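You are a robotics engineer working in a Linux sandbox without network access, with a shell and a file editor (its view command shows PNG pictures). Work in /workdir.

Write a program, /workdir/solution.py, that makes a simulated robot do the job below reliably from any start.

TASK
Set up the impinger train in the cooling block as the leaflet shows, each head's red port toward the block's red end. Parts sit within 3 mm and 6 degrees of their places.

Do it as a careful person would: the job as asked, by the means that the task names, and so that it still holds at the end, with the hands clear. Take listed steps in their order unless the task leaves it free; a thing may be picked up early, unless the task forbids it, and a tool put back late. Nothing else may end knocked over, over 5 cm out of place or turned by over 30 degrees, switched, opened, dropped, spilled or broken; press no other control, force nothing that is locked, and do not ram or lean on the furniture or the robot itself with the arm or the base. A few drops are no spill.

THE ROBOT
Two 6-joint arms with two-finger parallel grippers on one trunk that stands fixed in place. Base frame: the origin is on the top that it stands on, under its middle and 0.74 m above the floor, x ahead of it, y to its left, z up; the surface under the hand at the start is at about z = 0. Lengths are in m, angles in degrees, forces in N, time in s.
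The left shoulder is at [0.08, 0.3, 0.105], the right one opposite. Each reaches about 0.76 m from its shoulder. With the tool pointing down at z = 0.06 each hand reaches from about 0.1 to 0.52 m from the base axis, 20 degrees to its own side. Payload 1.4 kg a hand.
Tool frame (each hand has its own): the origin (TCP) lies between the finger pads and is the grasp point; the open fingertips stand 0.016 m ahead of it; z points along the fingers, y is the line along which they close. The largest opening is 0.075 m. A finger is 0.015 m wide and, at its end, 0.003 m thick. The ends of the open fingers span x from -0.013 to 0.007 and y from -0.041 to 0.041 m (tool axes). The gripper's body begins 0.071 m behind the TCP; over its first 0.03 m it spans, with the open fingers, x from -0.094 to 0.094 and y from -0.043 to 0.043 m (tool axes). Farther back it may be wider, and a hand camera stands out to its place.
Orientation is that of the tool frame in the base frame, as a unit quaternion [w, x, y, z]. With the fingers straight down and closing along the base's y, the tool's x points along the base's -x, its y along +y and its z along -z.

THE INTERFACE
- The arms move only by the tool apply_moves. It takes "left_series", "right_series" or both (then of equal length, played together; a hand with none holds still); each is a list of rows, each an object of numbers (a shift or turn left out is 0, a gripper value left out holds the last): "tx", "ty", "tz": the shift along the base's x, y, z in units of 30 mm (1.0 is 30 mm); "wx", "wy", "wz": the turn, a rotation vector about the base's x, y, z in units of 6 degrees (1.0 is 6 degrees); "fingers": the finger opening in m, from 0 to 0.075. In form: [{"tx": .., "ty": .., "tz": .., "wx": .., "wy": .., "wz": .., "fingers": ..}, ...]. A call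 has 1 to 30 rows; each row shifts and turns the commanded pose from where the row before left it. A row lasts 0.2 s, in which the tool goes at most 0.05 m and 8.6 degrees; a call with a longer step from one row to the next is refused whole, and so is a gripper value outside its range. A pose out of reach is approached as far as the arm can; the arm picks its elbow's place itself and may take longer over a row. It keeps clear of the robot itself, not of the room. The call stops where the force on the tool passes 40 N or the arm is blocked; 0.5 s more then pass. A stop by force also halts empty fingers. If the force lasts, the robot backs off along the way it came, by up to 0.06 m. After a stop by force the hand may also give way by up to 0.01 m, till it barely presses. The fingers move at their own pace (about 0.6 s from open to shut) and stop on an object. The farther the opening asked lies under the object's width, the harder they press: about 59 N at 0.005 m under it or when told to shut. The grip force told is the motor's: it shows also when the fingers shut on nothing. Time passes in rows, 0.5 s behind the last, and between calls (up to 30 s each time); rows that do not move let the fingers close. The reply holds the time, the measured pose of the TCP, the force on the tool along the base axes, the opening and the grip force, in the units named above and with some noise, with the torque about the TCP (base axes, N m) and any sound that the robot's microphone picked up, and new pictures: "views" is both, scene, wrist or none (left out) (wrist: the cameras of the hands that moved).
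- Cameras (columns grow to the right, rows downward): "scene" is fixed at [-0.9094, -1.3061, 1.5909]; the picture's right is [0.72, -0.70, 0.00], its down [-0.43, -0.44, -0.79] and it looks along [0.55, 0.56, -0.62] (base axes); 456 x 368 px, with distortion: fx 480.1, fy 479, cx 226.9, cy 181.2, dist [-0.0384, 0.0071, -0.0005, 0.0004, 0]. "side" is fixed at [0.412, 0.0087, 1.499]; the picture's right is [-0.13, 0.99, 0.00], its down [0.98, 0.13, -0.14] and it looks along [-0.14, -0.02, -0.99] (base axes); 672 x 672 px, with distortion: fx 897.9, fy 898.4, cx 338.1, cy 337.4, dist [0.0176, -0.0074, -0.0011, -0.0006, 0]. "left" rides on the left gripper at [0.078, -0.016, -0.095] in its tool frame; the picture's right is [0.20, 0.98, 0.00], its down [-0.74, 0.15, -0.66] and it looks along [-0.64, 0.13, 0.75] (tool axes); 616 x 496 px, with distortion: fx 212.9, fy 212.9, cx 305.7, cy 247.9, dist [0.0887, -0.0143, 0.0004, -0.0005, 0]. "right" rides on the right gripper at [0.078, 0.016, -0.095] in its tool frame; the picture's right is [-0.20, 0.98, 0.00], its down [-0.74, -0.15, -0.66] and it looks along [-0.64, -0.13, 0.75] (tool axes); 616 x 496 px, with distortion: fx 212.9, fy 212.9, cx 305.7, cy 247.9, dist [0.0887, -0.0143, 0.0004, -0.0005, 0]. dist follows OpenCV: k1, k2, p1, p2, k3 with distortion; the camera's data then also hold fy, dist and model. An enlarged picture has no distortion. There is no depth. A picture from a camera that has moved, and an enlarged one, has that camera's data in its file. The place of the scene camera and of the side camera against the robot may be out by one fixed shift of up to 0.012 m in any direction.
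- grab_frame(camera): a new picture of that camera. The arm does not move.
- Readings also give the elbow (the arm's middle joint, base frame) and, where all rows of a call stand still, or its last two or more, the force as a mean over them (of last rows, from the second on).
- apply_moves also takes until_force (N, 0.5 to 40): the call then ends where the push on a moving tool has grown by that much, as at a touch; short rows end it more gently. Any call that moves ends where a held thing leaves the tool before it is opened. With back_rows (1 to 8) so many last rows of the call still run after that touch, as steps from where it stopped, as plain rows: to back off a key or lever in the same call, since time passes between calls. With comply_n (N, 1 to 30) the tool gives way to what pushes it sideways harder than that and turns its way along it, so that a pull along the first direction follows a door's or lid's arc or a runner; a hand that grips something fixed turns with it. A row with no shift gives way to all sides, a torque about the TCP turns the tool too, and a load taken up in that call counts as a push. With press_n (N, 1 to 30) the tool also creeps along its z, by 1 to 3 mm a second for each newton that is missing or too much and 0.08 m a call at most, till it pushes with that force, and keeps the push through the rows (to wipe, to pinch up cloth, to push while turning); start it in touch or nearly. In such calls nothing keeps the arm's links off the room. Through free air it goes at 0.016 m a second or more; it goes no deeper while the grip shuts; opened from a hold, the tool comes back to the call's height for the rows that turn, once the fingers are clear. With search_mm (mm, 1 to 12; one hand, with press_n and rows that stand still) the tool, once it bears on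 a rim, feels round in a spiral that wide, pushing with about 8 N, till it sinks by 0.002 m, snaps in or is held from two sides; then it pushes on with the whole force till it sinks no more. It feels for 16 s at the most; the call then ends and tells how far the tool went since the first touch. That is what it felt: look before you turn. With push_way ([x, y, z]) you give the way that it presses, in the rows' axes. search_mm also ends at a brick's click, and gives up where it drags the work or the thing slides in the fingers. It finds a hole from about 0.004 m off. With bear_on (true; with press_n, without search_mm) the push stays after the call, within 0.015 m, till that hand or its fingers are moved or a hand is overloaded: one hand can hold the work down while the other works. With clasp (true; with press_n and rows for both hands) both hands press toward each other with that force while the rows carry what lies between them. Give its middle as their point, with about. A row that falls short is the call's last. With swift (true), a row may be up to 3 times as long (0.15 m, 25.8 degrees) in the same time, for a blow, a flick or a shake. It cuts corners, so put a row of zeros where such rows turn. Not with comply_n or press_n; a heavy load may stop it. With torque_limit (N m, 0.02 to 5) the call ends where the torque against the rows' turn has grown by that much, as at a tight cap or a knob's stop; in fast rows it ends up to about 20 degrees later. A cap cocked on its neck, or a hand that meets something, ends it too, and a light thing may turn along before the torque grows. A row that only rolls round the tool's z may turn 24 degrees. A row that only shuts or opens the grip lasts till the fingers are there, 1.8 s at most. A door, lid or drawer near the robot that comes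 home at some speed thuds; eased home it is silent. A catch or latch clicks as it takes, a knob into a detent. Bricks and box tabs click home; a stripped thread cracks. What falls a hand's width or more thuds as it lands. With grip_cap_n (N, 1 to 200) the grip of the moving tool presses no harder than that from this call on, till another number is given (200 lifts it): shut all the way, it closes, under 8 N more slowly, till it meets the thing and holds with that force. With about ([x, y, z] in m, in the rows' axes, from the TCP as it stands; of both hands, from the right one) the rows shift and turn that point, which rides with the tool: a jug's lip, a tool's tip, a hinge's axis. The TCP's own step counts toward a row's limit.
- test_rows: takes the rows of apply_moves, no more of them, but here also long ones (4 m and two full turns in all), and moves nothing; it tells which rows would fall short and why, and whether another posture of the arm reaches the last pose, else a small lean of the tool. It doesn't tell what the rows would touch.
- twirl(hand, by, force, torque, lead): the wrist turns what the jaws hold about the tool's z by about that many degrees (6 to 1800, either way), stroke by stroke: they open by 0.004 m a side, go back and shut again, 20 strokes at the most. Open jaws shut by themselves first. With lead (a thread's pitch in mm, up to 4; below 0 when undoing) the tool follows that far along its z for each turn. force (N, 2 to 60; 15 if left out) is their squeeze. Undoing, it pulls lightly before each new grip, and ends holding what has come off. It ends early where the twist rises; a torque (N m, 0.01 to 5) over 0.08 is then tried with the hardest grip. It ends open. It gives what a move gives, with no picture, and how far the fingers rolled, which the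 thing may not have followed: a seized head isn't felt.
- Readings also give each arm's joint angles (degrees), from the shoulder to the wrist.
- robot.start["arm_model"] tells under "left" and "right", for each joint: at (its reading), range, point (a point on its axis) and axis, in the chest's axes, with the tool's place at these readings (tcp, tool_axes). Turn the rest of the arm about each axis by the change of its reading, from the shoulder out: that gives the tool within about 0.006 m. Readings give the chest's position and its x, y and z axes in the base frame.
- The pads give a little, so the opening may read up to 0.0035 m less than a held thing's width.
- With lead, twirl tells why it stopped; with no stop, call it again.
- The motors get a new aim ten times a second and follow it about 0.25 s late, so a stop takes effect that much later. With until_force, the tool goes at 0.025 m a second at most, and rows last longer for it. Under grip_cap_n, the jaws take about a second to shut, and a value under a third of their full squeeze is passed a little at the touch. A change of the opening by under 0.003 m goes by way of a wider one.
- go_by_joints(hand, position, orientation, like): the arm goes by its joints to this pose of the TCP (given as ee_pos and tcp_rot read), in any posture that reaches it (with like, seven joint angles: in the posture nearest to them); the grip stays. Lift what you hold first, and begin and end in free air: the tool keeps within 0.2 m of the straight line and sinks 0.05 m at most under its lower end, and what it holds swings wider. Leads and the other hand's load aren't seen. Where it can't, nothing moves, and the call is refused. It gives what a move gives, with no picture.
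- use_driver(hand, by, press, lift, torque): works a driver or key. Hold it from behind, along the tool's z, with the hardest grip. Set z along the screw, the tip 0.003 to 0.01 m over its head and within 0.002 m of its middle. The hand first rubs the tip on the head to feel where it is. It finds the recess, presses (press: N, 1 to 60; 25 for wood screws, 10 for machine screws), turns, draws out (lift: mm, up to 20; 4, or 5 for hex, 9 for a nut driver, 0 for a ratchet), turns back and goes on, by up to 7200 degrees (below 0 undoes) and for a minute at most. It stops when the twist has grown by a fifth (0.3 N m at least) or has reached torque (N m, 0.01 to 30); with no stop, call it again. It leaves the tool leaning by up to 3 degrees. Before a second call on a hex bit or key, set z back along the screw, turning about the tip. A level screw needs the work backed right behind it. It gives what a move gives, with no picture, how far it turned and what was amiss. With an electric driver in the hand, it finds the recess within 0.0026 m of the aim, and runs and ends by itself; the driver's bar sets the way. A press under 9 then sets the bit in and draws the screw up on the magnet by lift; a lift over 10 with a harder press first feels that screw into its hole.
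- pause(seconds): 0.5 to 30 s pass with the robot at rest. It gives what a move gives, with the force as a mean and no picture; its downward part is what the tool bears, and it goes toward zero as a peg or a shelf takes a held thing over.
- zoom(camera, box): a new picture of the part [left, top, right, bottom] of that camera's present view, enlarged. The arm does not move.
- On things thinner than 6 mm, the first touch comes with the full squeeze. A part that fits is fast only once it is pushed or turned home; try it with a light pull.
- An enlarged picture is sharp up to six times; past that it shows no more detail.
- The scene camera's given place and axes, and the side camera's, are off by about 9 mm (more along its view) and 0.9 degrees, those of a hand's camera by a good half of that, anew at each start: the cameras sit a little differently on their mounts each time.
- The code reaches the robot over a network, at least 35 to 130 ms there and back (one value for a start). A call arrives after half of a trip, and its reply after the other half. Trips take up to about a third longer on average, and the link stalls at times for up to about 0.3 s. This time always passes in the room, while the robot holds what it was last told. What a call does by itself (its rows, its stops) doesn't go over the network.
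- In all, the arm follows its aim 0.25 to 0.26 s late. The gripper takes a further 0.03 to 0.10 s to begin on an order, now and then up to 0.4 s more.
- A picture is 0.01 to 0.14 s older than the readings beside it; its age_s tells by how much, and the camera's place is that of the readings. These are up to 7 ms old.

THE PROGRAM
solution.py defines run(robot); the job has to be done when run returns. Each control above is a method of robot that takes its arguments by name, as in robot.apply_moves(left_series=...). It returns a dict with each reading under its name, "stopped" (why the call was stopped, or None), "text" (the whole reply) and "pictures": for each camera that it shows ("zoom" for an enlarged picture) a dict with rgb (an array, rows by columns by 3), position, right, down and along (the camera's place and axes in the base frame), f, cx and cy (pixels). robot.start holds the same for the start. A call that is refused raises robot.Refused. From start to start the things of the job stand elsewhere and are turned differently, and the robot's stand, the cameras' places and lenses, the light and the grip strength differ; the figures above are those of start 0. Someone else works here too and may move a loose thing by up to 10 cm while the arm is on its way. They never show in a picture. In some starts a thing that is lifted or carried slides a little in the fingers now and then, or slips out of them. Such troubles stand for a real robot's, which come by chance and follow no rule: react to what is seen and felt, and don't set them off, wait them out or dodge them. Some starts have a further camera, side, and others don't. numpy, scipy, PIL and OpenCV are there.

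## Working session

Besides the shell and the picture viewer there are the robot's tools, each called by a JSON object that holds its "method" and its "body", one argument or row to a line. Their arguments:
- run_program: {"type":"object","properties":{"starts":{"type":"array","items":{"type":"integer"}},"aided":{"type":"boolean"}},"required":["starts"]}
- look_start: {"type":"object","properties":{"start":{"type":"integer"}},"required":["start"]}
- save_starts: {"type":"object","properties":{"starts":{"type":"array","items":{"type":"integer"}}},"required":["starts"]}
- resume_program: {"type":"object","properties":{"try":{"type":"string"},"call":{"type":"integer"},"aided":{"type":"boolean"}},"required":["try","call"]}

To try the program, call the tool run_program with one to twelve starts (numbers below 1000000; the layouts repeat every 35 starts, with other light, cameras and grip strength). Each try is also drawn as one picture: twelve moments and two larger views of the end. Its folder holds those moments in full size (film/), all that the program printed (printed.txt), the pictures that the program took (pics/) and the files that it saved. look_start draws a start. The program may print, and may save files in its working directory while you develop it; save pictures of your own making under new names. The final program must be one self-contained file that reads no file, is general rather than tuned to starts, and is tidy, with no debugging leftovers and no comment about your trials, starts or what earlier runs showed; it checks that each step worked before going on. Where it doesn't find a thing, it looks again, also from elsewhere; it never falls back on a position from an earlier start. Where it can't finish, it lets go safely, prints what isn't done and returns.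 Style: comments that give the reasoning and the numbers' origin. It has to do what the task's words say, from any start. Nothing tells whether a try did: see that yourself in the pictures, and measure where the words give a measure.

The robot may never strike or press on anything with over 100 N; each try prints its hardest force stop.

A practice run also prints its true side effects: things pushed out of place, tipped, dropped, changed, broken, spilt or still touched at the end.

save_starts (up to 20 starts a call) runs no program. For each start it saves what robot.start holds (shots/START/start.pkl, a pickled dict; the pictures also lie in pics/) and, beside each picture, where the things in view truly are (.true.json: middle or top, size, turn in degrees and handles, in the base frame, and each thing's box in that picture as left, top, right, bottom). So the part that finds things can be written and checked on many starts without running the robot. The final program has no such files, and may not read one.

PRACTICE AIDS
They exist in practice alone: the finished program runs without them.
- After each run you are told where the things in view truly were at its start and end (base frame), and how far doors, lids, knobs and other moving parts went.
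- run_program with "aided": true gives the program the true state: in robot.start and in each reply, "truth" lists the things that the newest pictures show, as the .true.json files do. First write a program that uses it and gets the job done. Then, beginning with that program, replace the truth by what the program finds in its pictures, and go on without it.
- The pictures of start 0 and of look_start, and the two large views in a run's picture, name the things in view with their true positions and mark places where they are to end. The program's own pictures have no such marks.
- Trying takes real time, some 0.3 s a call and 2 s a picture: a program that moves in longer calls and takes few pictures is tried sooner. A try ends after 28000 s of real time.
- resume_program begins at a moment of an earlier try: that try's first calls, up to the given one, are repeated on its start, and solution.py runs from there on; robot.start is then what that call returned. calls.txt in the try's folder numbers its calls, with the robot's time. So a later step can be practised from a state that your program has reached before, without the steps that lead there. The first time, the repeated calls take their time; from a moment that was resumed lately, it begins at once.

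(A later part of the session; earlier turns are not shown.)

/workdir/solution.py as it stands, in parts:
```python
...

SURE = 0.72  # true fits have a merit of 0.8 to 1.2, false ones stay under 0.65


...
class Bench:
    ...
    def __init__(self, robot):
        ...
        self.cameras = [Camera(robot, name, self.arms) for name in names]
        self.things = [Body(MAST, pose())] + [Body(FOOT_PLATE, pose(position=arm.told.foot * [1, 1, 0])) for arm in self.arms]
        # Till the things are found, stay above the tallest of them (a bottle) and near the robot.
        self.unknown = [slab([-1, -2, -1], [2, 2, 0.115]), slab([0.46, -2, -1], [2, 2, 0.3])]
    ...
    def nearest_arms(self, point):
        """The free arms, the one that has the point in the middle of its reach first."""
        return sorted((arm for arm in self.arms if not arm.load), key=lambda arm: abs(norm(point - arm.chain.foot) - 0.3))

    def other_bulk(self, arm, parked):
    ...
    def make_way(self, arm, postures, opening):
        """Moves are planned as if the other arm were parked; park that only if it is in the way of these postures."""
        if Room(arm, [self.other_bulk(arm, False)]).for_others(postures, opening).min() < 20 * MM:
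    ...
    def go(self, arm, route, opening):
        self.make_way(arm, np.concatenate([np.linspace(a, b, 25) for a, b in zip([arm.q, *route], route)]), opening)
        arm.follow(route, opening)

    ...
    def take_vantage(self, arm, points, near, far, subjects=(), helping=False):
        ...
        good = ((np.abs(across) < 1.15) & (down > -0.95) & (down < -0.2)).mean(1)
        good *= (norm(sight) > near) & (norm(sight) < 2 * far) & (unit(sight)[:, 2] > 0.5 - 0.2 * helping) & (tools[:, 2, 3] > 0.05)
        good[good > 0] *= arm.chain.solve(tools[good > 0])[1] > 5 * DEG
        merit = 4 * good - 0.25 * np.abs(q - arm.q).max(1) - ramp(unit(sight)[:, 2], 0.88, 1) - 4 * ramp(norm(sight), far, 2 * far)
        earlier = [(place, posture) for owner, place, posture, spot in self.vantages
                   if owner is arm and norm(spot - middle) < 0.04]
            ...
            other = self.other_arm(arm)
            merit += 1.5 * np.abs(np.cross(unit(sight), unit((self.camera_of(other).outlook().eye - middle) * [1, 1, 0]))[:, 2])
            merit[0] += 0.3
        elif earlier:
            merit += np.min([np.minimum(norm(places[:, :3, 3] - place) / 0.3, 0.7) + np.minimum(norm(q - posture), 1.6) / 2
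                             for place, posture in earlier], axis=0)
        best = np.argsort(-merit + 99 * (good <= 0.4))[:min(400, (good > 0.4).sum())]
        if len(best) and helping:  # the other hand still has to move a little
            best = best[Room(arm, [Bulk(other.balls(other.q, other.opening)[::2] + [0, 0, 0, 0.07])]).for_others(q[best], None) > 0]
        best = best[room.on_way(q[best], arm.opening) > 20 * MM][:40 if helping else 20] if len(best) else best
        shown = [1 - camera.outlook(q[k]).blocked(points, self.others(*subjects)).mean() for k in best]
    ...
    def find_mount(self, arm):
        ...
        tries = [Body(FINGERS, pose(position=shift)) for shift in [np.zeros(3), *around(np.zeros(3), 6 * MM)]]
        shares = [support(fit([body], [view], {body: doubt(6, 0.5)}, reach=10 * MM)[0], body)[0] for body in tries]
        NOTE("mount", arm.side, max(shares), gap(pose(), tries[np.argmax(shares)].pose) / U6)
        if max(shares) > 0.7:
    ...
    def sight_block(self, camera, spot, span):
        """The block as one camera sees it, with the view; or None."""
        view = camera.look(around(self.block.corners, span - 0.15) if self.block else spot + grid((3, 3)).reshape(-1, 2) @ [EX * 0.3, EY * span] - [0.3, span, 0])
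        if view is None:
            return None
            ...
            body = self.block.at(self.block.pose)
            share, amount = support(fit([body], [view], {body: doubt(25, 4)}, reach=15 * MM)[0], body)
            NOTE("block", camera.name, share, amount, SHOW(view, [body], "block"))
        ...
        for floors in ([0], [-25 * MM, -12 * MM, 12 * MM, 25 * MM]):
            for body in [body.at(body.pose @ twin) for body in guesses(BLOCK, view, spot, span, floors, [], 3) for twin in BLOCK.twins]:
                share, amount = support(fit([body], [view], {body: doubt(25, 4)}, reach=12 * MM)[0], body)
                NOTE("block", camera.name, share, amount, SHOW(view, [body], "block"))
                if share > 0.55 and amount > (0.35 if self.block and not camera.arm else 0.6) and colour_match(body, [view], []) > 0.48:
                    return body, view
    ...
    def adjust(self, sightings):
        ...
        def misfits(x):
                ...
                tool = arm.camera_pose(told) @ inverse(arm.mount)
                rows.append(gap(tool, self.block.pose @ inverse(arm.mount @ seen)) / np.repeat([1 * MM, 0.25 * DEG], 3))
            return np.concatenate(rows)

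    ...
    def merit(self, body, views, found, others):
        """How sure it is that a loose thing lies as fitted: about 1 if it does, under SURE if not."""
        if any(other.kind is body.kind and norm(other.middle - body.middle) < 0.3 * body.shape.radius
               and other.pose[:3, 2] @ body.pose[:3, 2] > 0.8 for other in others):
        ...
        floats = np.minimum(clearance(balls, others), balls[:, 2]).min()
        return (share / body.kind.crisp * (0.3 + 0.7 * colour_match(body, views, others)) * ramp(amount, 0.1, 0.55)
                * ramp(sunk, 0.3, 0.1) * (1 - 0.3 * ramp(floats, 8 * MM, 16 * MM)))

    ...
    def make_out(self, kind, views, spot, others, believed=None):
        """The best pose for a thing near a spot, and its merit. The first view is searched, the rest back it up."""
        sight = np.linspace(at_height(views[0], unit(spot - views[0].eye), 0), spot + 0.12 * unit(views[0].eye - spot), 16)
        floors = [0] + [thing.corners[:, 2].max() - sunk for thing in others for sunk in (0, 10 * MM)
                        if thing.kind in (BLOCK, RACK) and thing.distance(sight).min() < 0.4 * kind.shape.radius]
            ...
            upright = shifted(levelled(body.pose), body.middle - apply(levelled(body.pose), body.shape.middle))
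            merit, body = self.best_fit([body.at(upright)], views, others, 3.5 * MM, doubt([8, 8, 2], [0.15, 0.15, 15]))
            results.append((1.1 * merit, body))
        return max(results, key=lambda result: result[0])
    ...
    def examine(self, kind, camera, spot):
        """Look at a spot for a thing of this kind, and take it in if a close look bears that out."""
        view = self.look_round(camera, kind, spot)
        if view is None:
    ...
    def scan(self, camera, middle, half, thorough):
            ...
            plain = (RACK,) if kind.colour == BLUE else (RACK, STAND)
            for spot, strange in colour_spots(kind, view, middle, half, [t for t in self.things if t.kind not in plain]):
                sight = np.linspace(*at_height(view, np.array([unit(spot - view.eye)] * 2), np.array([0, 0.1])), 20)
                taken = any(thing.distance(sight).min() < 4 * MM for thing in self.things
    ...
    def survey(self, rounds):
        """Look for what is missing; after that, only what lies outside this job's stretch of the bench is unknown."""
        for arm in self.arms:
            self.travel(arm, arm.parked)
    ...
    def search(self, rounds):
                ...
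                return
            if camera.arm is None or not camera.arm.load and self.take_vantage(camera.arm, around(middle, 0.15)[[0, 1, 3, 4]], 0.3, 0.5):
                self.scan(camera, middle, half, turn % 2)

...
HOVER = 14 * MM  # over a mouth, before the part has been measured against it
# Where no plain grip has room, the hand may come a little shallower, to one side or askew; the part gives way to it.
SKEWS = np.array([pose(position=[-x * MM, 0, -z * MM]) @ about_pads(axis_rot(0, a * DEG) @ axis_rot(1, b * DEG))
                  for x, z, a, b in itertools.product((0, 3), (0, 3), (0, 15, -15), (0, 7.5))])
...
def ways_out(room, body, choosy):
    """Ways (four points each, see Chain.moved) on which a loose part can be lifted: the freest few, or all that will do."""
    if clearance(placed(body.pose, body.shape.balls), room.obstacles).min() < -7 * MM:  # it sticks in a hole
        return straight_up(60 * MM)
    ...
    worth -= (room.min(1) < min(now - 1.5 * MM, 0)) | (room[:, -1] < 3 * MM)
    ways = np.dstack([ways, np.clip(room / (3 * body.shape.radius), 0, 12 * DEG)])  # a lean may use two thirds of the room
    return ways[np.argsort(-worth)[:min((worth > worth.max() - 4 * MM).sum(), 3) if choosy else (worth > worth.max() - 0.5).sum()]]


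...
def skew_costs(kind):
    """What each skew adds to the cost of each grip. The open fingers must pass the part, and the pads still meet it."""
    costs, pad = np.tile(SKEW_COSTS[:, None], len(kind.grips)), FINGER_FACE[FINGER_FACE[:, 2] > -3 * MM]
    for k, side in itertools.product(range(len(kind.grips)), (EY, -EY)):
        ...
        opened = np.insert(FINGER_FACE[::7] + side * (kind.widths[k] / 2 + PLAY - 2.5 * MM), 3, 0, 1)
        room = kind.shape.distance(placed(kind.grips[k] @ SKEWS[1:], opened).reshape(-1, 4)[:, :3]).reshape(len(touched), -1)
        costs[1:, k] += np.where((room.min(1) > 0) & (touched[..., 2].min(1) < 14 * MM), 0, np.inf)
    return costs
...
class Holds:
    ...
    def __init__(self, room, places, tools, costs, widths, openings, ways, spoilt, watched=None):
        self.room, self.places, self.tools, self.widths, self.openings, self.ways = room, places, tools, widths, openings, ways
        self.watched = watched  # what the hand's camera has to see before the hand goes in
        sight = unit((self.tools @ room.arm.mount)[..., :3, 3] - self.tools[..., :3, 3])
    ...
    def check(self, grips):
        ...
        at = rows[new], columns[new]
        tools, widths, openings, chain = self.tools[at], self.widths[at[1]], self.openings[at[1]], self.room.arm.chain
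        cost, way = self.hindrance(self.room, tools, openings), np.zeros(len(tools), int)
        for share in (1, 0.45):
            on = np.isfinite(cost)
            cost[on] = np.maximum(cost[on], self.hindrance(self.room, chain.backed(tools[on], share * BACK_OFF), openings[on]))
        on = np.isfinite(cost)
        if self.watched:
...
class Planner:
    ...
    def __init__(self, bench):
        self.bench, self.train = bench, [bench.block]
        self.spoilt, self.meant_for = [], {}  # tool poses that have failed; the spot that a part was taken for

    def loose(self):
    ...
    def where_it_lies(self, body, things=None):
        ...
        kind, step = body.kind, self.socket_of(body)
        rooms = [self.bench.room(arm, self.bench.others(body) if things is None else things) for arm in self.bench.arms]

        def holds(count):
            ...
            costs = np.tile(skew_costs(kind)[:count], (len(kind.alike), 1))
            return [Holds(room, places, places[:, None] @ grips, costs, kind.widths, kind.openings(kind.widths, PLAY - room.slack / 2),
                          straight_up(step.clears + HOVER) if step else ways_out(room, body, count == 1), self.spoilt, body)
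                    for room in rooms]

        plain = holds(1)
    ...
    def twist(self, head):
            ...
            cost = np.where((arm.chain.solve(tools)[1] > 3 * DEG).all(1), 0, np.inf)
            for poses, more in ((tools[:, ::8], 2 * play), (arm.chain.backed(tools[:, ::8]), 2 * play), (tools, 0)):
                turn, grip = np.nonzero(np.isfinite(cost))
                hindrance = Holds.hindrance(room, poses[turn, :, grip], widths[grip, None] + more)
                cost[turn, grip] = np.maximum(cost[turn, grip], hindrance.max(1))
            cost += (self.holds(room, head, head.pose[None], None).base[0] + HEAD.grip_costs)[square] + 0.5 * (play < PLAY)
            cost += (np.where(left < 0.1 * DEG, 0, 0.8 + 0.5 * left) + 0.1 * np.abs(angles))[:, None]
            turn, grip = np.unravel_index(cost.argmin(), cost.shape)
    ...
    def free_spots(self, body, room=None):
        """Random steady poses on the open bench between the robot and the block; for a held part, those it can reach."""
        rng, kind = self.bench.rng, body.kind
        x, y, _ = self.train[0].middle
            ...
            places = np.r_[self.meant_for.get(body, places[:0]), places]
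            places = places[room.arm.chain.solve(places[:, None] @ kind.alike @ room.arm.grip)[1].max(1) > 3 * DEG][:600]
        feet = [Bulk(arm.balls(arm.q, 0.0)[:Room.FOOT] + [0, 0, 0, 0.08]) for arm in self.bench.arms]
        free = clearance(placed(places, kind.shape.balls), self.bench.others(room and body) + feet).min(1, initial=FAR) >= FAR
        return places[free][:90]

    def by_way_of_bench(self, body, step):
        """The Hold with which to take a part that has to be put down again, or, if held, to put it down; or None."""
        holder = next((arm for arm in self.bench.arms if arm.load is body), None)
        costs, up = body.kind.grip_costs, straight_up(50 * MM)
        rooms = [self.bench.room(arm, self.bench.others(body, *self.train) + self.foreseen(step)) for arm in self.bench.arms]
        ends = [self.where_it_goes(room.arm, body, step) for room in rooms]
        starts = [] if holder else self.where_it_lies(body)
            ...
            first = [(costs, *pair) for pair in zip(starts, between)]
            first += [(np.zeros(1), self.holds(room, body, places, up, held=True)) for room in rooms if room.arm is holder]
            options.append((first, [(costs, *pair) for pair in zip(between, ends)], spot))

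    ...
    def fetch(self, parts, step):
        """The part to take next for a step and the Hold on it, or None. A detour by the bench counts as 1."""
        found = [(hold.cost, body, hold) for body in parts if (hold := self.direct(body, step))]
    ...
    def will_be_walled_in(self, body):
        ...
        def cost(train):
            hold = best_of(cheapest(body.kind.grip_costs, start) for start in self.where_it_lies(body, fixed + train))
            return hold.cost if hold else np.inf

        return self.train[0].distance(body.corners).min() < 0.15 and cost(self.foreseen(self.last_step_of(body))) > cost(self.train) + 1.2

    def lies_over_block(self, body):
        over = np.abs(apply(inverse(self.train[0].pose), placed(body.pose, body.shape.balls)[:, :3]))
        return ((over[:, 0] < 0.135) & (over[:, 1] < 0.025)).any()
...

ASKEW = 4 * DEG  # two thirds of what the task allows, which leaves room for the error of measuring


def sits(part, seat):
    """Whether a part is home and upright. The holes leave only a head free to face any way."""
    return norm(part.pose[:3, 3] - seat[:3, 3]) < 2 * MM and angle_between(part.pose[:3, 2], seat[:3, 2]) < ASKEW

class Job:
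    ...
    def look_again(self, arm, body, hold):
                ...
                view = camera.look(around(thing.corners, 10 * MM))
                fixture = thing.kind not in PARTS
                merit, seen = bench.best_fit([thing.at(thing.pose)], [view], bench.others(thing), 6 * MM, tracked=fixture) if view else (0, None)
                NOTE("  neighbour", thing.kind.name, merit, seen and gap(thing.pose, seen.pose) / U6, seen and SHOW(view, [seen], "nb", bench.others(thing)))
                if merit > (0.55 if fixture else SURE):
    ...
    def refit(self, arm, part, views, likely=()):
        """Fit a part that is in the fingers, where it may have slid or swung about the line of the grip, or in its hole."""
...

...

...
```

```bash
cd /workdir/tmp; cat > tidy2.py <<'EOF'
from ed import *
# ---- 60
sub('60_','''SURE = 0.72  # true fits have a merit of 0.8 to 1.2, false ones stay under 0.65
''','''# A fit's merit is about 1 if the picture shows all the edges that such a thing usually has. A shape laid over
# something else can find two thirds of them by chance, so a fit is believed from a little above that.
SURE = 0.72
''')
sub('60_','''def around(points, margin):
''','''def around(points, margin):
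    """Six points round each of these."""
''')
sub('60_','''        self.things = [Body(MAST, pose())] + [Body(FOOT_PLATE, pose(position=arm.told.foot * [1, 1, 0])) for arm in self.arms]
''','''        self.things = [Body(MAST, pose())]
        self.things += [Body(FOOT_PLATE, pose(position=arm.told.foot * [1, 1, 0])) for arm in self.arms]
''')
sub('60_','''        return sorted((arm for arm in self.arms if not arm.load), key=lambda arm: abs(norm(point - arm.chain.foot) - 0.3))
''','''        return sorted((arm for arm in self.arms if not arm.load),
                      key=lambda arm: abs(norm(point - arm.chain.foot) - 0.3))
''')
sub('60_','''park that only if it is in the way of these postures."""''','''park it only if it is in the way of these postures."""''')
sub('60_','''        self.make_way(arm, np.concatenate([np.linspace(a, b, 25) for a, b in zip([arm.q, *route], route)]), opening)
''','''        postures = np.concatenate([np.linspace(a, b, 25) for a, b in zip([arm.q, *route], route)])
        self.make_way(arm, postures, opening)
''')
sub('60_','''from square to that hand's camera.
''','''from square to that hand's camera.
        Random postures are rated by how well they frame the points; only the
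        best few are checked for room and for a free line of sight.
''')
sub('60_','''        good *= (norm(sight) > near) & (norm(sight) < 2 * far) & (unit(sight)[:, 2] > 0.5 - 0.2 * helping) & (tools[:, 2, 3] > 0.05)
''','''        good *= (norm(sight) > near) & (norm(sight) < 2 * far) & (tools[:, 2, 3] > 0.05)
        good *= unit(sight)[:, 2] > 0.5 - 0.2 * helping  # from 30 degrees up; from lower to see under the other hand
''')
sub('60_','''        merit = 4 * good - 0.25 * np.abs(q - arm.q).max(1) - ramp(unit(sight)[:, 2], 0.88, 1) - 4 * ramp(norm(sight), far, 2 * far)
''','''        # A short move is better; a look from straight above tells little about heights.
        merit = (4 * good - 0.25 * np.abs(q - arm.q).max(1)
                 - ramp(unit(sight)[:, 2], 0.88, 1) - 4 * ramp(norm(sight), far, 2 * far))
''')
sub('60_','''            merit += 1.5 * np.abs(np.cross(unit(sight), unit((self.camera_of(other).outlook().eye - middle) * [1, 1, 0]))[:, 2])
''','''            other_sight = (self.camera_of(other).outlook().eye - middle) * [1, 1, 0]
            merit += 1.5 * np.abs(np.cross(unit(sight), unit(other_sight))[:, 2])
''')
sub('60_','''            merit += np.min([np.minimum(norm(places[:, :3, 3] - place) / 0.3, 0.7) + np.minimum(norm(q - posture), 1.6) / 2
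                             for place, posture in earlier], axis=0)
''','''            merit += np.min([np.minimum(norm(places[:, :3, 3] - place) / 0.3, 0.7)
                             + np.minimum(norm(q - posture), 1.6) / 2 for place, posture in earlier], axis=0)
''')
sub('60_','''            best = best[Room(arm, [Bulk(other.balls(other.q, other.opening)[::2] + [0, 0, 0, 0.07])]).for_others(q[best], None) > 0]
''','''            elbow_room = Bulk(other.balls(other.q, other.opening)[::2] + [0, 0, 0, 0.07])
            best = best[Room(arm, [elbow_room]).for_others(q[best], None) > 0]
''')
sub('60_','''                if route:
                    arm.follow(route) if helping else self.go(arm, route, None)
''','''                if route and helping:
                    arm.follow(route)
                elif route:
                    self.go(arm, route, None)
''')
sub('60_','''        shares = [support(fit([body], [view], {body: doubt(6, 0.5)}, reach=10 * MM)[0], body)[0] for body in tries]
''','''        # The robot's description allows a hand's camera a good half of 9 mm and 0.9 degrees.
        shares = [support(fit([body], [view], {body: doubt(6, 0.5)}, reach=10 * MM), body)[0] for body in tries]
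''')
sub('60_','''        view = camera.look(around(self.block.corners, span - 0.15) if self.block else spot + grid((3, 3)).reshape(-1, 2) @ [EX * 0.3, EY * span] - [0.3, span, 0])
''','''        if self.block:
            view = camera.look(around(self.block.corners, span - 0.15))
        else:
            view = camera.look(spot + grid((3, 3)).reshape(-1, 2) @ [EX * 0.3, EY * span] - [0.3, span, 0])
''')
sub('60_','reach=15 * MM)[0], body)','reach=15 * MM), body)')
sub('60_','reach=12 * MM)[0], body)','reach=12 * MM), body)')
sub('60_','''        # A camera that is not yet calibrated puts the bench at a wrong height.
''','''        enough = 0.35 if self.block and not camera.arm else 0.6  # the robot may hide much of it from a fixed camera
        # A camera that is not yet calibrated puts the bench at a wrong height.
''')
sub('60_','''            for body in [body.at(body.pose @ twin) for body in guesses(BLOCK, view, spot, span, floors, [], 3) for twin in BLOCK.twins]:
''','''            for guess, twin in itertools.product(guesses(BLOCK, view, spot, span, floors, [], 3), BLOCK.twins):
                body = guess.at(guess.pose @ twin)
''')
sub('60_','amount > (0.35 if self.block and not camera.arm else 0.6) and','amount > enough and')
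sub('60_','''            spot = np.array([0.35, 0, 0.04])
''','''            spot = np.array([0.35, 0, 0.04])  # the middle of the arms' reach; all of it is searched
''')
sub('60_','''            for _ in range(14):
                reach = norm(self.block.middle - arm.chain.foot)
                if count < 6 and self.take_vantage(arm, self.block.corners[1:8:2], 0.2, max(0.36, reach - 0.25), [self.block]):
''','''            # A sighting gives six numbers and an arm has nine unknown ones: four will do, and six are ample.
            for _ in range(14):
                far = max(0.36, norm(self.block.middle - arm.chain.foot) - 0.25)
                if count < 6 and self.take_vantage(arm, self.block.corners[1:8:2], 0.2, far, [self.block]):
''')
sub('60_','''                rows.append(gap(tool, self.block.pose @ inverse(arm.mount @ seen)) / np.repeat([1 * MM, 0.25 * DEG], 3))
''','''                miss = gap(tool, self.block.pose @ inverse(arm.mount @ seen))
                rows.append(miss / np.repeat([1 * MM, 0.25 * DEG], 3))  # a pixel of a hand's camera, from 0.25 m
''')
sub('60_','''        begin = np.concatenate([np.r_[arm.slip, arm.chain.foot - arm.told.foot] for arm in self.arms] + [np.zeros(3)])
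        left = misfits(least_squares(misfits, begin, x_scale=0.01, loss="soft_l1", f_scale=2, ftol=1e-4, max_nfev=30).x)
''','''        begin = np.concatenate([np.r_[arm.slip, arm.chain.foot - arm.told.foot] for arm in self.arms] + [np.zeros(3)])
        best = least_squares(misfits, begin, x_scale=0.01, loss="soft_l1", f_scale=2, ftol=1e-4, max_nfev=30)
        misfits(best.x)  # leaves the arms and the block at the best values
        left = misfits(best.x)  #DEBUG
''')
sub('60_','''                worth[camera] = shares[0] * min(outlook.scale(bodies[0].middle), 700)
''','''                # Enlarged six times, 700 pixels to the metre are a quarter of a millimetre each: that is enough.
                worth[camera] = shares[0] * min(outlook.scale(bodies[0].middle), 700)
''')
sub('60_','''about 1 if it does, under SURE if not."""
''','''about 1 if it does, under SURE if not.

        Edges and colours speak for it. It speaks against it if little of it is in sight, if it is sunk
        into something or floats, or if it is a thing that is known already.
        """
''')
sub('60_','''        return (share / body.kind.crisp * (0.3 + 0.7 * colour_match(body, views, others)) * ramp(amount, 0.1, 0.55)
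                * ramp(sunk''','''        return (share / body.kind.crisp * (0.3 + 0.7 * colour_match(body, views, others))
                * ramp(amount, 0.1, 0.55) * ramp(sunk''')
sub('60_','''            loose = tie if body.kind in PARTS else doubt([20, 20, 1], [0.2, 0.2, 10])
            found, _ = fit([body], views, {view: doubt(3, 0.1) for view in views[1:]} | {body: loose}, others, reach)
''','''            loose = tie if body.kind in PARTS else doubt([20, 20, 1], [0.2, 0.2, 10])  # a fixture stands level
            found = fit([body], views, {view: doubt(3, 0.1) for view in views[1:]} | {body: loose}, others, reach)
''')
sub('60_','''        sight = np.linspace(at_height(views[0], unit(spot - views[0].eye), 0), spot + 0.12 * unit(views[0].eye - spot), 16)
''','''        ray = unit(spot - views[0].eye)
        sight = np.linspace(at_height(views[0], ray, 0), spot - 0.12 * ray, 16)
        # It may rest on the bench, on the block or the rack, or in one of the rack's holes.
''')
sub('60_','''        for tries in range(5):
            options = [self.shaken(body, views[0], twin) if tries else body.at(body.pose @ twin) for twin in kind.twins]
''','''        # A fit can lock on to the wrong edges, so poses that look alike and shaken ones get their chance.
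        for tries in range(5):
            options = [self.shaken(body, views[0], twin) if tries else body.at(body.pose @ twin)
                       for twin in kind.twins]
''')
sub('60_','''            merit, body = self.best_fit([body.at(upright)], views, others, 3.5 * MM, doubt([8, 8, 2], [0.15, 0.15, 15]))
''','''            tie = doubt([8, 8, 2], [0.15, 0.15, 15])
            merit, body = self.best_fit([body.at(upright)], views, others, 3.5 * MM, tie)
''')
sub('60_','''                    doubts += 3 if merit''','''                    # A clear view of nothing settles it; an unclear one calls for another.
                    doubts += 3 if merit''')
sub('60_','''        """Look at a spot for a thing of this kind, and take it in if a close look bears that out."""
''','''        """Look at a spot for a thing of this kind. Returns it and the view if it is worth a close look, or None."""
''')
sub('60_','''    def missing(self):
''','''    def missing(self):
        """The kinds still to be found. Heads come last: white says little till the rest is accounted for."""
''')
sub('60_','''            for spot, strange in colour_spots(kind, view, middle, half, [t for t in self.things if t.kind not in plain]):
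''','''            known = [thing for thing in self.things if thing.kind not in plain]
            for spot, strange in colour_spots(kind, view, middle, half, known):
''')
sub('60_','''        """Look for what is missing; after that, only what lies outside this job's stretch of the bench is unknown."""
''','''        """Look for what is missing; after that, only what lies outside this job's stretch of bench is unknown."""
''')
sub('60_','''            self.unknown = [slab([-1, -2, -1], [2, low, 0.06])''','''            # Flat things may lie to either side, and tall ones stand along the back of the bench.
            self.unknown = [slab([-1, -2, -1], [2, low, 0.06])''')
sub('60_','''            if camera.arm is None or not camera.arm.load and self.take_vantage(camera.arm, around(middle, 0.15)[[0, 1, 3, 4]], 0.3, 0.5):
''','''            rim = around(middle, 0.15)[[0, 1, 3, 4]]
            if camera.arm is None or not camera.arm.load and self.take_vantage(camera.arm, rim, 0.3, 0.5):
''')
# ---- 70
sub('70_','''# Choosing grips
''','''# Choosing grips. A cost of 0 is comfortable; 1 weighs as much as having to
# put the part down on the way and to take it again.
''')
sub('70_','''# Where no plain grip has room, the hand may come a little shallower, to one side or askew; the part gives way to it.
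''','''# Where no plain grip has room, the hand may come a little shallower, to one side or askew; the part gives way.
''')
sub('70_','''    """Ways (four points each, see Chain.moved) on which a loose part can be lifted: the freest few, or all that will do."""
''','''    """Ways (four points each, see Chain.moved) to lift a loose part: the freest few, or all that will do."""
''')
sub('70_','''    ways = np.dstack([ways, np.clip(room / (3 * body.shape.radius), 0, 12 * DEG)])  # a lean may use two thirds of the room
    return ways[np.argsort(-worth)[:min((worth > worth.max() - 4 * MM).sum(), 3) if choosy else (worth > worth.max() - 0.5).sum()]]
''','''    leans = np.clip(room / (3 * body.shape.radius), 0, 12 * DEG)  # a lean may use two thirds of the room
    count = min((worth > worth.max() - 4 * MM).sum(), 3) if choosy else (worth > worth.max() - 0.5).sum()
    return np.dstack([ways, leans])[np.argsort(-worth)[:count]]
''')
sub('70_','''    worth = np.minimum(room, 12 * MM).sum(1) + 8 * MM * (np.arange(len(ways)) == 0)
''','''    # Straight up is preferred; a way that scrapes or does not come free is ruled out.
    worth = np.minimum(room, 12 * MM).sum(1) + 8 * MM * (np.arange(len(ways)) == 0)
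''')
sub('70_','''    """What each skew adds to the cost of each grip. The open fingers must pass the part, and the pads still meet it."""
''','''    """What each skew adds to each grip's cost. The open fingers must pass the part, and the pads still meet it."""
''')
sub('70_','''        room = kind.shape.distance(placed(kind.grips[k] @ SKEWS[1:], opened).reshape(-1, 4)[:, :3]).reshape(len(touched), -1)
''','''        skewed = placed(kind.grips[k] @ SKEWS[1:], opened).reshape(-1, 4)
        room = kind.shape.distance(skewed[:, :3]).reshape(len(touched), -1)
''')
sub('70_','''        self.room, self.places, self.tools, self.widths, self.openings, self.ways = room, places, tools, widths, openings, ways
''','''        self.room, self.places, self.tools = room, places, tools
        self.widths, self.openings, self.ways = widths, openings, ways
''')
sub('70_','''        for tool, blame in spoilt:
''','''        for tool, blame in spoilt:  # what lies within about 20 mm and 20 degrees of a failed grip is suspect too
''')
sub('70_','''    def strain(reach):
''','''    def strain(reach):
        """A cost for being near a joint's end. The last 3 degrees are kept for corrections."""
''')
sub('70_','''        tools, widths, openings, chain = self.tools[at], self.widths[at[1]], self.openings[at[1]], self.room.arm.chain
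''','''        tools, widths, openings = self.tools[at], self.widths[at[1]], self.openings[at[1]]
        chain = self.room.arm.chain
''')
sub('70_','''            cost[on] = np.maximum(cost[on], self.hindrance(self.room, chain.backed(tools[on], share * BACK_OFF), openings[on]))
''','''            backed = chain.backed(tools[on], share * BACK_OFF)
            cost[on] = np.maximum(cost[on], self.hindrance(self.room, backed, openings[on]))
''')
sub('70_','''        self.spoilt, self.meant_for = [], {}  # tool poses that have failed; the spot that a part was taken for
''','''        self.spoilt = []  # tool poses that have failed, each with its blame
        self.meant_for = {}  # the spot on the bench that a part was taken for
''')
sub('70_','''    def holds(self, room, body, places, ways, costs=0.0, held=False, play=LEAST_PLAY):
''','''    def holds(self, room, body, places, ways, costs=0.0, held=False, play=LEAST_PLAY):
        """The Holds on a part at some places: with any grip or, if it is held, with the present one."""
''')
sub('70_','''        rooms = [self.bench.room(arm, self.bench.others(body) if things is None else things) for arm in self.bench.arms]
''','''        things = self.bench.others(body) if things is None else things
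        rooms = [self.bench.room(arm, things) for arm in self.bench.arms]
''')
sub('70_','''            return [Holds(room, places, places[:, None] @ grips, costs, kind.widths, kind.openings(kind.widths, PLAY - room.slack / 2),
                          straight_up(step.clears + HOVER) if step else ways_out(room, body, count == 1), self.spoilt, body)
                    for room in rooms]
''','''            return [Holds(room, places, places[:, None] @ grips, costs, kind.widths,
                          kind.openings(kind.widths, PLAY - room.slack / 2),
                          straight_up(step.clears + HOVER) if step else ways_out(room, body, count == 1),
                          self.spoilt, body) for room in rooms]
''')
sub('70_','''    def where_it_goes(self, arm, body, step, held=False):
''','''    def where_it_goes(self, arm, body, step, held=False):
        """The Holds of an arm on a part in its seat."""
''')
sub('70_','''            for poses, more in ((tools[:, ::8], 2 * play), (arm.chain.backed(tools[:, ::8]), 2 * play), (tools, 0)):
''','''            # The fingers are open at both ends of the turn and on the way to them, and shut all through it.
            ends = tools[:, ::8]
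            for poses, more in ((ends, 2 * play), (arm.chain.backed(ends), 2 * play), (tools, 0)):
''')
sub('70_','''            cost += (self.holds(room, head, head.pose[None], None).base[0] + HEAD.grip_costs)[square] + 0.5 * (play < PLAY)
''','''            of_grips = self.holds(room, head, head.pose[None], None).base[0] + HEAD.grip_costs
            cost += of_grips[square] + 0.5 * (play < PLAY)
''')
sub('70_','''        """Random steady poses on the open bench between the robot and the block; for a held part, those it can reach."""
''','''        """Random steady poses on the open bench between the robot and the block; for a held part, those in reach."""
''')
sub('70_','''            places = places[room.arm.chain.solve(places[:, None] @ kind.alike @ room.arm.grip)[1].max(1) > 3 * DEG][:600]
''','''            reach = room.arm.chain.solve(places[:, None] @ kind.alike @ room.arm.grip)[1].max(1)
            places = places[reach > 3 * DEG][:600]
''')
sub('70_','''        free = clearance(placed(places, kind.shape.balls), self.bench.others(room and body) + feet).min(1, initial=FAR) >= FAR
        return places[free][:90]
''','''        apart = clearance(placed(places, kind.shape.balls), self.bench.others(room and body) + feet)
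        return places[apart.min(1, initial=FAR) >= FAR][:90]
''')
sub('70_','''        """The Hold with which to take a part that has to be put down again, or, if held, to put it down; or None."""
''','''        """The Hold with which to take a part that has to be put down again or, if held, to put it down; or None."""
''')
sub('70_','''        rooms = [self.bench.room(arm, self.bench.others(body, *self.train) + self.foreseen(step)) for arm in self.bench.arms]
''','''        things = self.bench.others(body, *self.train) + self.foreseen(step)
        rooms = [self.bench.room(arm, things) for arm in self.bench.arms]
''')
sub('70_','''            first += [(np.zeros(1), self.holds(room, body, places, up, held=True)) for room in rooms if room.arm is holder]
''','''            first += [(np.zeros(1), self.holds(room, body, places, up, held=True))
                      for room in rooms if room.arm is holder]
''')
sub('70_''',""" """.strip()) if 0 else None
sub('70_',''' and the Hold on it, or None. A detour by the bench counts as 1."""''',''' and the Hold on it, or None."""''')
sub('70_','''            hold = best_of(cheapest(body.kind.grip_costs, start) for start in self.where_it_lies(body, fixed + train))
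''','''            starts = self.where_it_lies(body, fixed + train)
            hold = best_of(cheapest(body.kind.grip_costs, start) for start in starts)
''')
sub('70_','''        return self.train[0].distance(body.corners).min() < 0.15 and cost(self.foreseen(self.last_step_of(body))) > cost(self.train) + 1.2

    def lies_over_block(self, body):
''','''        # Only a part within a hand's length of the block can be; and moving it has to be worth a detour.
        return (self.train[0].distance(body.corners).min() < 0.15
                and cost(self.foreseen(self.last_step_of(body))) > cost(self.train) + 1.2)

    def lies_over_block(self, body):
        """Whether any of a part is over the strip of the block that the train will take up."""
''')
# ---- 80
sub('80_','''ASKEW = 4 * DEG  # two thirds of what the task allows, which leaves room for the error of measuring
''','''ASTRAY, ASKEW = 2 * MM, 4 * DEG  # two thirds of what the task allows, which leaves room for the error of measuring
''')
sub('80_','''    return norm(part.pose[:3, 3] - seat[:3, 3]) < 2 * MM and angle''','''    return norm(part.pose[:3, 3] - seat[:3, 3]) < ASTRAY and angle''')
sub('80_','''class Job:
    def __init__(self, robot):
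        self.bench = Bench(robot)
        self.planner, self.train, self.within_reach, self.revisited = None, [], set(), None
        self.unfound, self.twists, self.trying, self.finished = 0, collections.Counter(), None, False
''','''class Job:
    """Does one thing at a time, each chosen from what is known at that moment, and checks it."""

    def __init__(self, robot):
        self.bench = Bench(robot)
        self.planner, self.train, self.finished = None, [], False
        self.within_reach = set()  # loose parts that the train will not wall in
        self.revisited = None  # the part that has just been looked at from elsewhere
        self.unfound = 0  # how many things the last survey left missing
        self.twists = collections.Counter()  # how often each head has been turned
        self.trying = None  # the tool pose that is to blame if the present step fails
''')
sub('80_','''                merit, seen = bench.best_fit([thing.at(thing.pose)], [view], bench.others(thing), 6 * MM, tracked=fixture) if view else (0, None)
''','''                if not view:
                    continue
                fixture, others = thing.kind not in PARTS, bench.others(thing)
                merit, seen = bench.best_fit([thing.at(thing.pose)], [view], others, 6 * MM, tracked=fixture)
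''')
sub('80_','''                fixture = thing.kind not in PARTS
''','')
sub('80_','''        """Fit a part that is in the fingers, where it may have slid or swung about the line of the grip, or in its hole."""
''','''        """Fit a part that is in its hole, or in the fingers. Returns whether the views show it.

        In the fingers it may have slid along the pads or swung about the line of
        the grip. Ever larger slips are tried till one explains the pictures.
        """
''')
sub('80_','''        free = np.array([5, 1.5, 5, 1.5, 10, 1.5] if held else [2, 2, 4, 3, 3, 6])
''','''        free = np.array([5, 1.5, 5, 1.5, 10, 1.5] if held else [2, 2, 4, 3, 3, 6])  # mm and degrees, in that frame
''')
sub('80_','''        rounds = [bench.rng.normal(size=(10 if spread else 1, 6)) * free * np.repeat([0.7 * MM, 1.3 * DEG], 3) * spread
                  for spread in (0, 0.6, 1.5, 3)]
''','''        usual = free * np.repeat([0.7 * MM, 1.3 * DEG], 3)
        rounds = [bench.rng.normal(size=(10 if spread else 1, 6)) * usual * spread for spread in (0, 0.6, 1.5, 3)]
''')
sub('80_','''        """Correct where a picture was taken from, by the members of the train in it. Returns how well it shows them."""
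''','''        """Correct where a picture was taken from, by members of the train in it. Returns how well it shows them."""
''')
sub('80_','found, _ = fit(members, [view]','found = fit(members, [view]')
sub('80_','''        view.pose, view.share = best[1], best[0]
''','''        view.pose = best[1]
        view.share = best[0]  #DEBUG
''')
sub('80_','''        """Look at some points, and correct where the arm is believed to be against the train. Returns the view, or None."""
''','''        """Look at some points, and correct the arm's place against the train. Returns the view, or None."""
''')
sub('80_','''        views = [own] + [view for view in bench.views_of([part], 2, points=points, skip=[camera]) if self.locate(view, members) > 0.45]
''','''        views = [own] + [view for view in bench.views_of([part], 2, points=points, skip=[camera])
                         if self.locate(view, members) > 0.45]
''')
sub('80_','''        if not self.refit(arm, part, views, [] if arm.load else [pose(part.pose[:3, :3], step.seat(self.train)[:3, 3])]):
''','''        seated = pose(part.pose[:3, :3], step.seat(self.train)[:3, 3])
        if not self.refit(arm, part, views, [] if arm.load else [seated]):
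''')
sub('80_','''        found, _ = fit([part, *members], views, free | {part: doubt(2, 3)} | {view: doubt(3, 0.3) for view in views}, bench.things, 2.5 * MM)
''','''        free |= {part: doubt(2, 3)} | {view: doubt(3, 0.3) for view in views}
        fit([part, *members], views, free, bench.things, 2.5 * MM)
        found = [e for b in [part, *hosts] for v in views if (e := Edges(b, v, bench.things, 0.9 * MM)).count > 5]  #DEBUG
''')
sub('80_','''        """Whether a part sits in its place; a no has to hold from several sides. None if no side shows the part."""
''','''        """Whether a part sits in its place; a no has to hold from several sides. None if no side shows it."""
''')
sub('80_','''            outlook, mouths = bench.camera_of(arm).outlook(), around(step.openings(self.train) + EZ * 15 * MM, 25 * MM)
''','''            outlook = bench.camera_of(arm).outlook()
            mouths = around(step.openings(self.train) + EZ * 15 * MM, 25 * MM)
''')
sub('80_','''        Returns the Hold with as wide an opening as the neighbours allow: friction lets the hand stray by up to 4 mm.
''','''        Returns the Hold with as wide an opening as the neighbours allow: the hand strays by some millimetres.
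''')
sub('80_','''    def close_on(self, body, hold, tool):
''','''    def close_on(self, body, hold, tool):
        """Go in along the fingers, in stages that keep them on their line, and grip. The opening tells if it took."""
''')
sub('80_','''    def take(self, body, hold):
''','''    def take(self, body, hold):
        """Pick a part up. It is measured again from just over it, since someone may have moved it meanwhile."""
''')
sub('80_','''        hold = self.approach(body, hold, [*arm.chain.moved(hold.tool, hold.way_out), *arm.chain.way_back(hold.tool)])
''','''        lifted = arm.chain.moved(hold.tool, hold.way_out)
        hold = self.approach(body, hold, [*lifted, *arm.chain.way_back(hold.tool)])
''')
sub('80_','''        room = self.bench.room(arm, self.bench.others(body)).for_arm(arm.chain.solve(arm.chain.way_back(tool))[0], hold.opening)[0]
''','''        way_in = arm.chain.solve(arm.chain.way_back(tool))[0]
        room = self.bench.room(arm, self.bench.others(body)).for_arm(way_in, hold.opening)[0]
''')
sub('80_','''        closing = grip[:3, :3].T @ plain[np.square((plain - grip) * [1, 1, 1, 30]).sum((1, 2)).argmin(), :3, 1]
''','''        nearest = plain[np.square((plain - grip) * [1, 1, 1, 30]).sum((1, 2)).argmin()]  # 1 mm weighs like 1 degree
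        closing = grip[:3, :3].T @ nearest[:3, 1]
''')
sub('80_','''    def put_down(self, hold):
        arm, part''','''    def carry(self, hold):
        """Bring a held part over its place, and see that it has not slid on the way. Returns like approach()."""
        arm = hold.arm
        lifted = arm.chain.moved(hold.tool, hold.way_out)
        hold = self.approach(arm.load, hold, [*arm.chain.way_back(hold.tool), *lifted])
        self.find_load(arm, hold)
        return hold

    def put_down(self, hold):
        """Leave a held part on the bench, and see where it has come to rest."""
        arm, part''')
sub('80_','''        hold = self.approach(part, hold, [*arm.chain.way_back(hold.tool), *arm.chain.moved(hold.tool, hold.way_out)])
        self.find_load(arm, hold)
''','''        hold = self.carry(hold)
''',0)
sub('80_','''    def insert(self, hold, step):
''','''    def insert(self, hold, step):
        """Put a held part into its place, let go, and check that it sits."""
''')
sub('80_','''                if attempt % 2 == 0:
                    ends = around(step.openings(self.train) + EZ * 8 * MM, 8 * MM)
                    self.bench.take_vantage(self.bench.other_arm(arm), np.r_[ends, [part.middle]], 0.18, 0.35, [part, *step.hosts(self.train)], helping=True)
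''','''                if attempt % 2 == 0:  # the other hand's camera tells what this one cannot: the distance
                    points = np.r_[around(step.openings(self.train) + EZ * 8 * MM, 8 * MM), [part.middle]]
                    self.bench.take_vantage(self.bench.other_arm(arm), points, 0.18, 0.35,
                                            [part, *step.hosts(self.train)], helping=True)
''')
sub('80_','''                    close = aim()[0] < 2 * MM and aim()[1] < 2 * DEG
''','''                    close = aim()[0] < 2 * MM and aim()[1] < 2 * DEG  # so small a move can go by the readings
''')
sub('80_','''                entered = over_seat(step.enters - 7 * MM) @ arm.grip
''','''                # Aim 7 mm into the hole. A part on the rim holds the soft arm up, and the readings show that.
                entered = over_seat(step.enters - 7 * MM) @ arm.grip
''')
sub('80_','''            arm.wriggle(over_seat(-4 * MM) @ arm.grip, 1 * MM, 1.5 * MM)
''','''            # Aiming 4 mm too deep presses it home with a few newtons.
            arm.wriggle(over_seat(-4 * MM) @ arm.grip, 1 * MM, 1.5 * MM)
''')
sub('80_','''            arc = pivot @ pose(axis_rot(2, np.linspace(0, angle, 2 + int(abs(angle) / (3 * DEG))))) @ inverse(pivot) @ arm.tool
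''','''            angles = np.linspace(0, angle, 2 + int(abs(angle) / (3 * DEG)))
            arc = pivot @ pose(axis_rot(2, angles)) @ inverse(pivot) @ arm.tool
''')
sub('80_','''        if abs(arm.opening - arm.width) > 2 * MM:
''','''        if abs(arm.opening - arm.width) > 2 * MM:  # the fingers may still be closing on nothing
''')
sub('80_','''    def move_aside(self, bodies):
''','''    def move_aside(self, bodies):
        """Take the first of these parts that can be put elsewhere. Returns whether there was one."""
''')
sub('80_','''        near = {body: min(body.distance(part.corners).min() for part in parts) for body in self.planner.loose() if body not in parts}
''','''        """The loose parts within a hand's width of these, the nearest first."""
        near = {body: min(body.distance(part.corners).min() for part in parts)
                for body in self.planner.loose() if body not in parts}
''')
sub('80_','''    def square_heads(self):
''','''    def square_heads(self):
        """Turn the first seated head whose red port misses the red end. Returns whether there was one."""
''')
sub('80_','''    def fetch_next(self):
''','''    def fetch_next(self):
        """Take the part that is due; or first search for it, or take away what hinders."""
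''')
sub('80_','''    def go_on(self):
''','''    def go_on(self):
        """Do the one thing that is most due."""
''')
sub('80_','''    def carry_on(self):
''','''    def carry_on(self):
        """Work till the job is finished, or one step has failed too often. An easy job takes some 40 rounds."""
''')
sub('80_','''                    raise
            SAVE''','''                    raise
                print(f"Trying again: {trouble}.")
            SAVE''')
sub('80_','''        left = [f"the {step.kind.name} of step {k} is not in place" for k, step in enumerate(STEPS, 1) if k >= len(self.train)]
''','''        left = [f"the {step.kind.name} of step {k} is not in place" for k, step in enumerate(STEPS, 1)
                if k >= len(self.train)]
''')
sub('80_','''    job.stand_clear()
    print(f"Not done''','''    finally:
        job.stand_clear()
        print(f"Not done''')
EOF
sed -i "/^sub('70_''',/d" tidy2.py; python3 tidy2.py && cd .. && cat > final.sh <<'EOF'
# tidy build -> tmp/final.py (copy to solution.py by hand)
cat src/*.py | grep -v "NOTE(\|SAVE(\|#DEBUG" > tmp/final.py; python3 tmp/lint.py tmp/final.py 120 v
EOF
sh final.sh
```

```text
unused top []
unused attrs []
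2811 lines; 3 over 120
1152     weight = (clues.patches(kind.colour, kind.patch_widths[1]) * inside * np.where(explained, 0.1, 1)).astype(np.float32)
1961             ends = np.concatenate([[y - 0.4, y + 0.4]] + [thing.corners[:, 1] for thing in self.things if thing.kind in PARTS])
2449         points = np.r_[around(part.corners, 6 * MM), around(step.openings(self.train), 0.5 * part.shape.radius + 25 * MM)]
```

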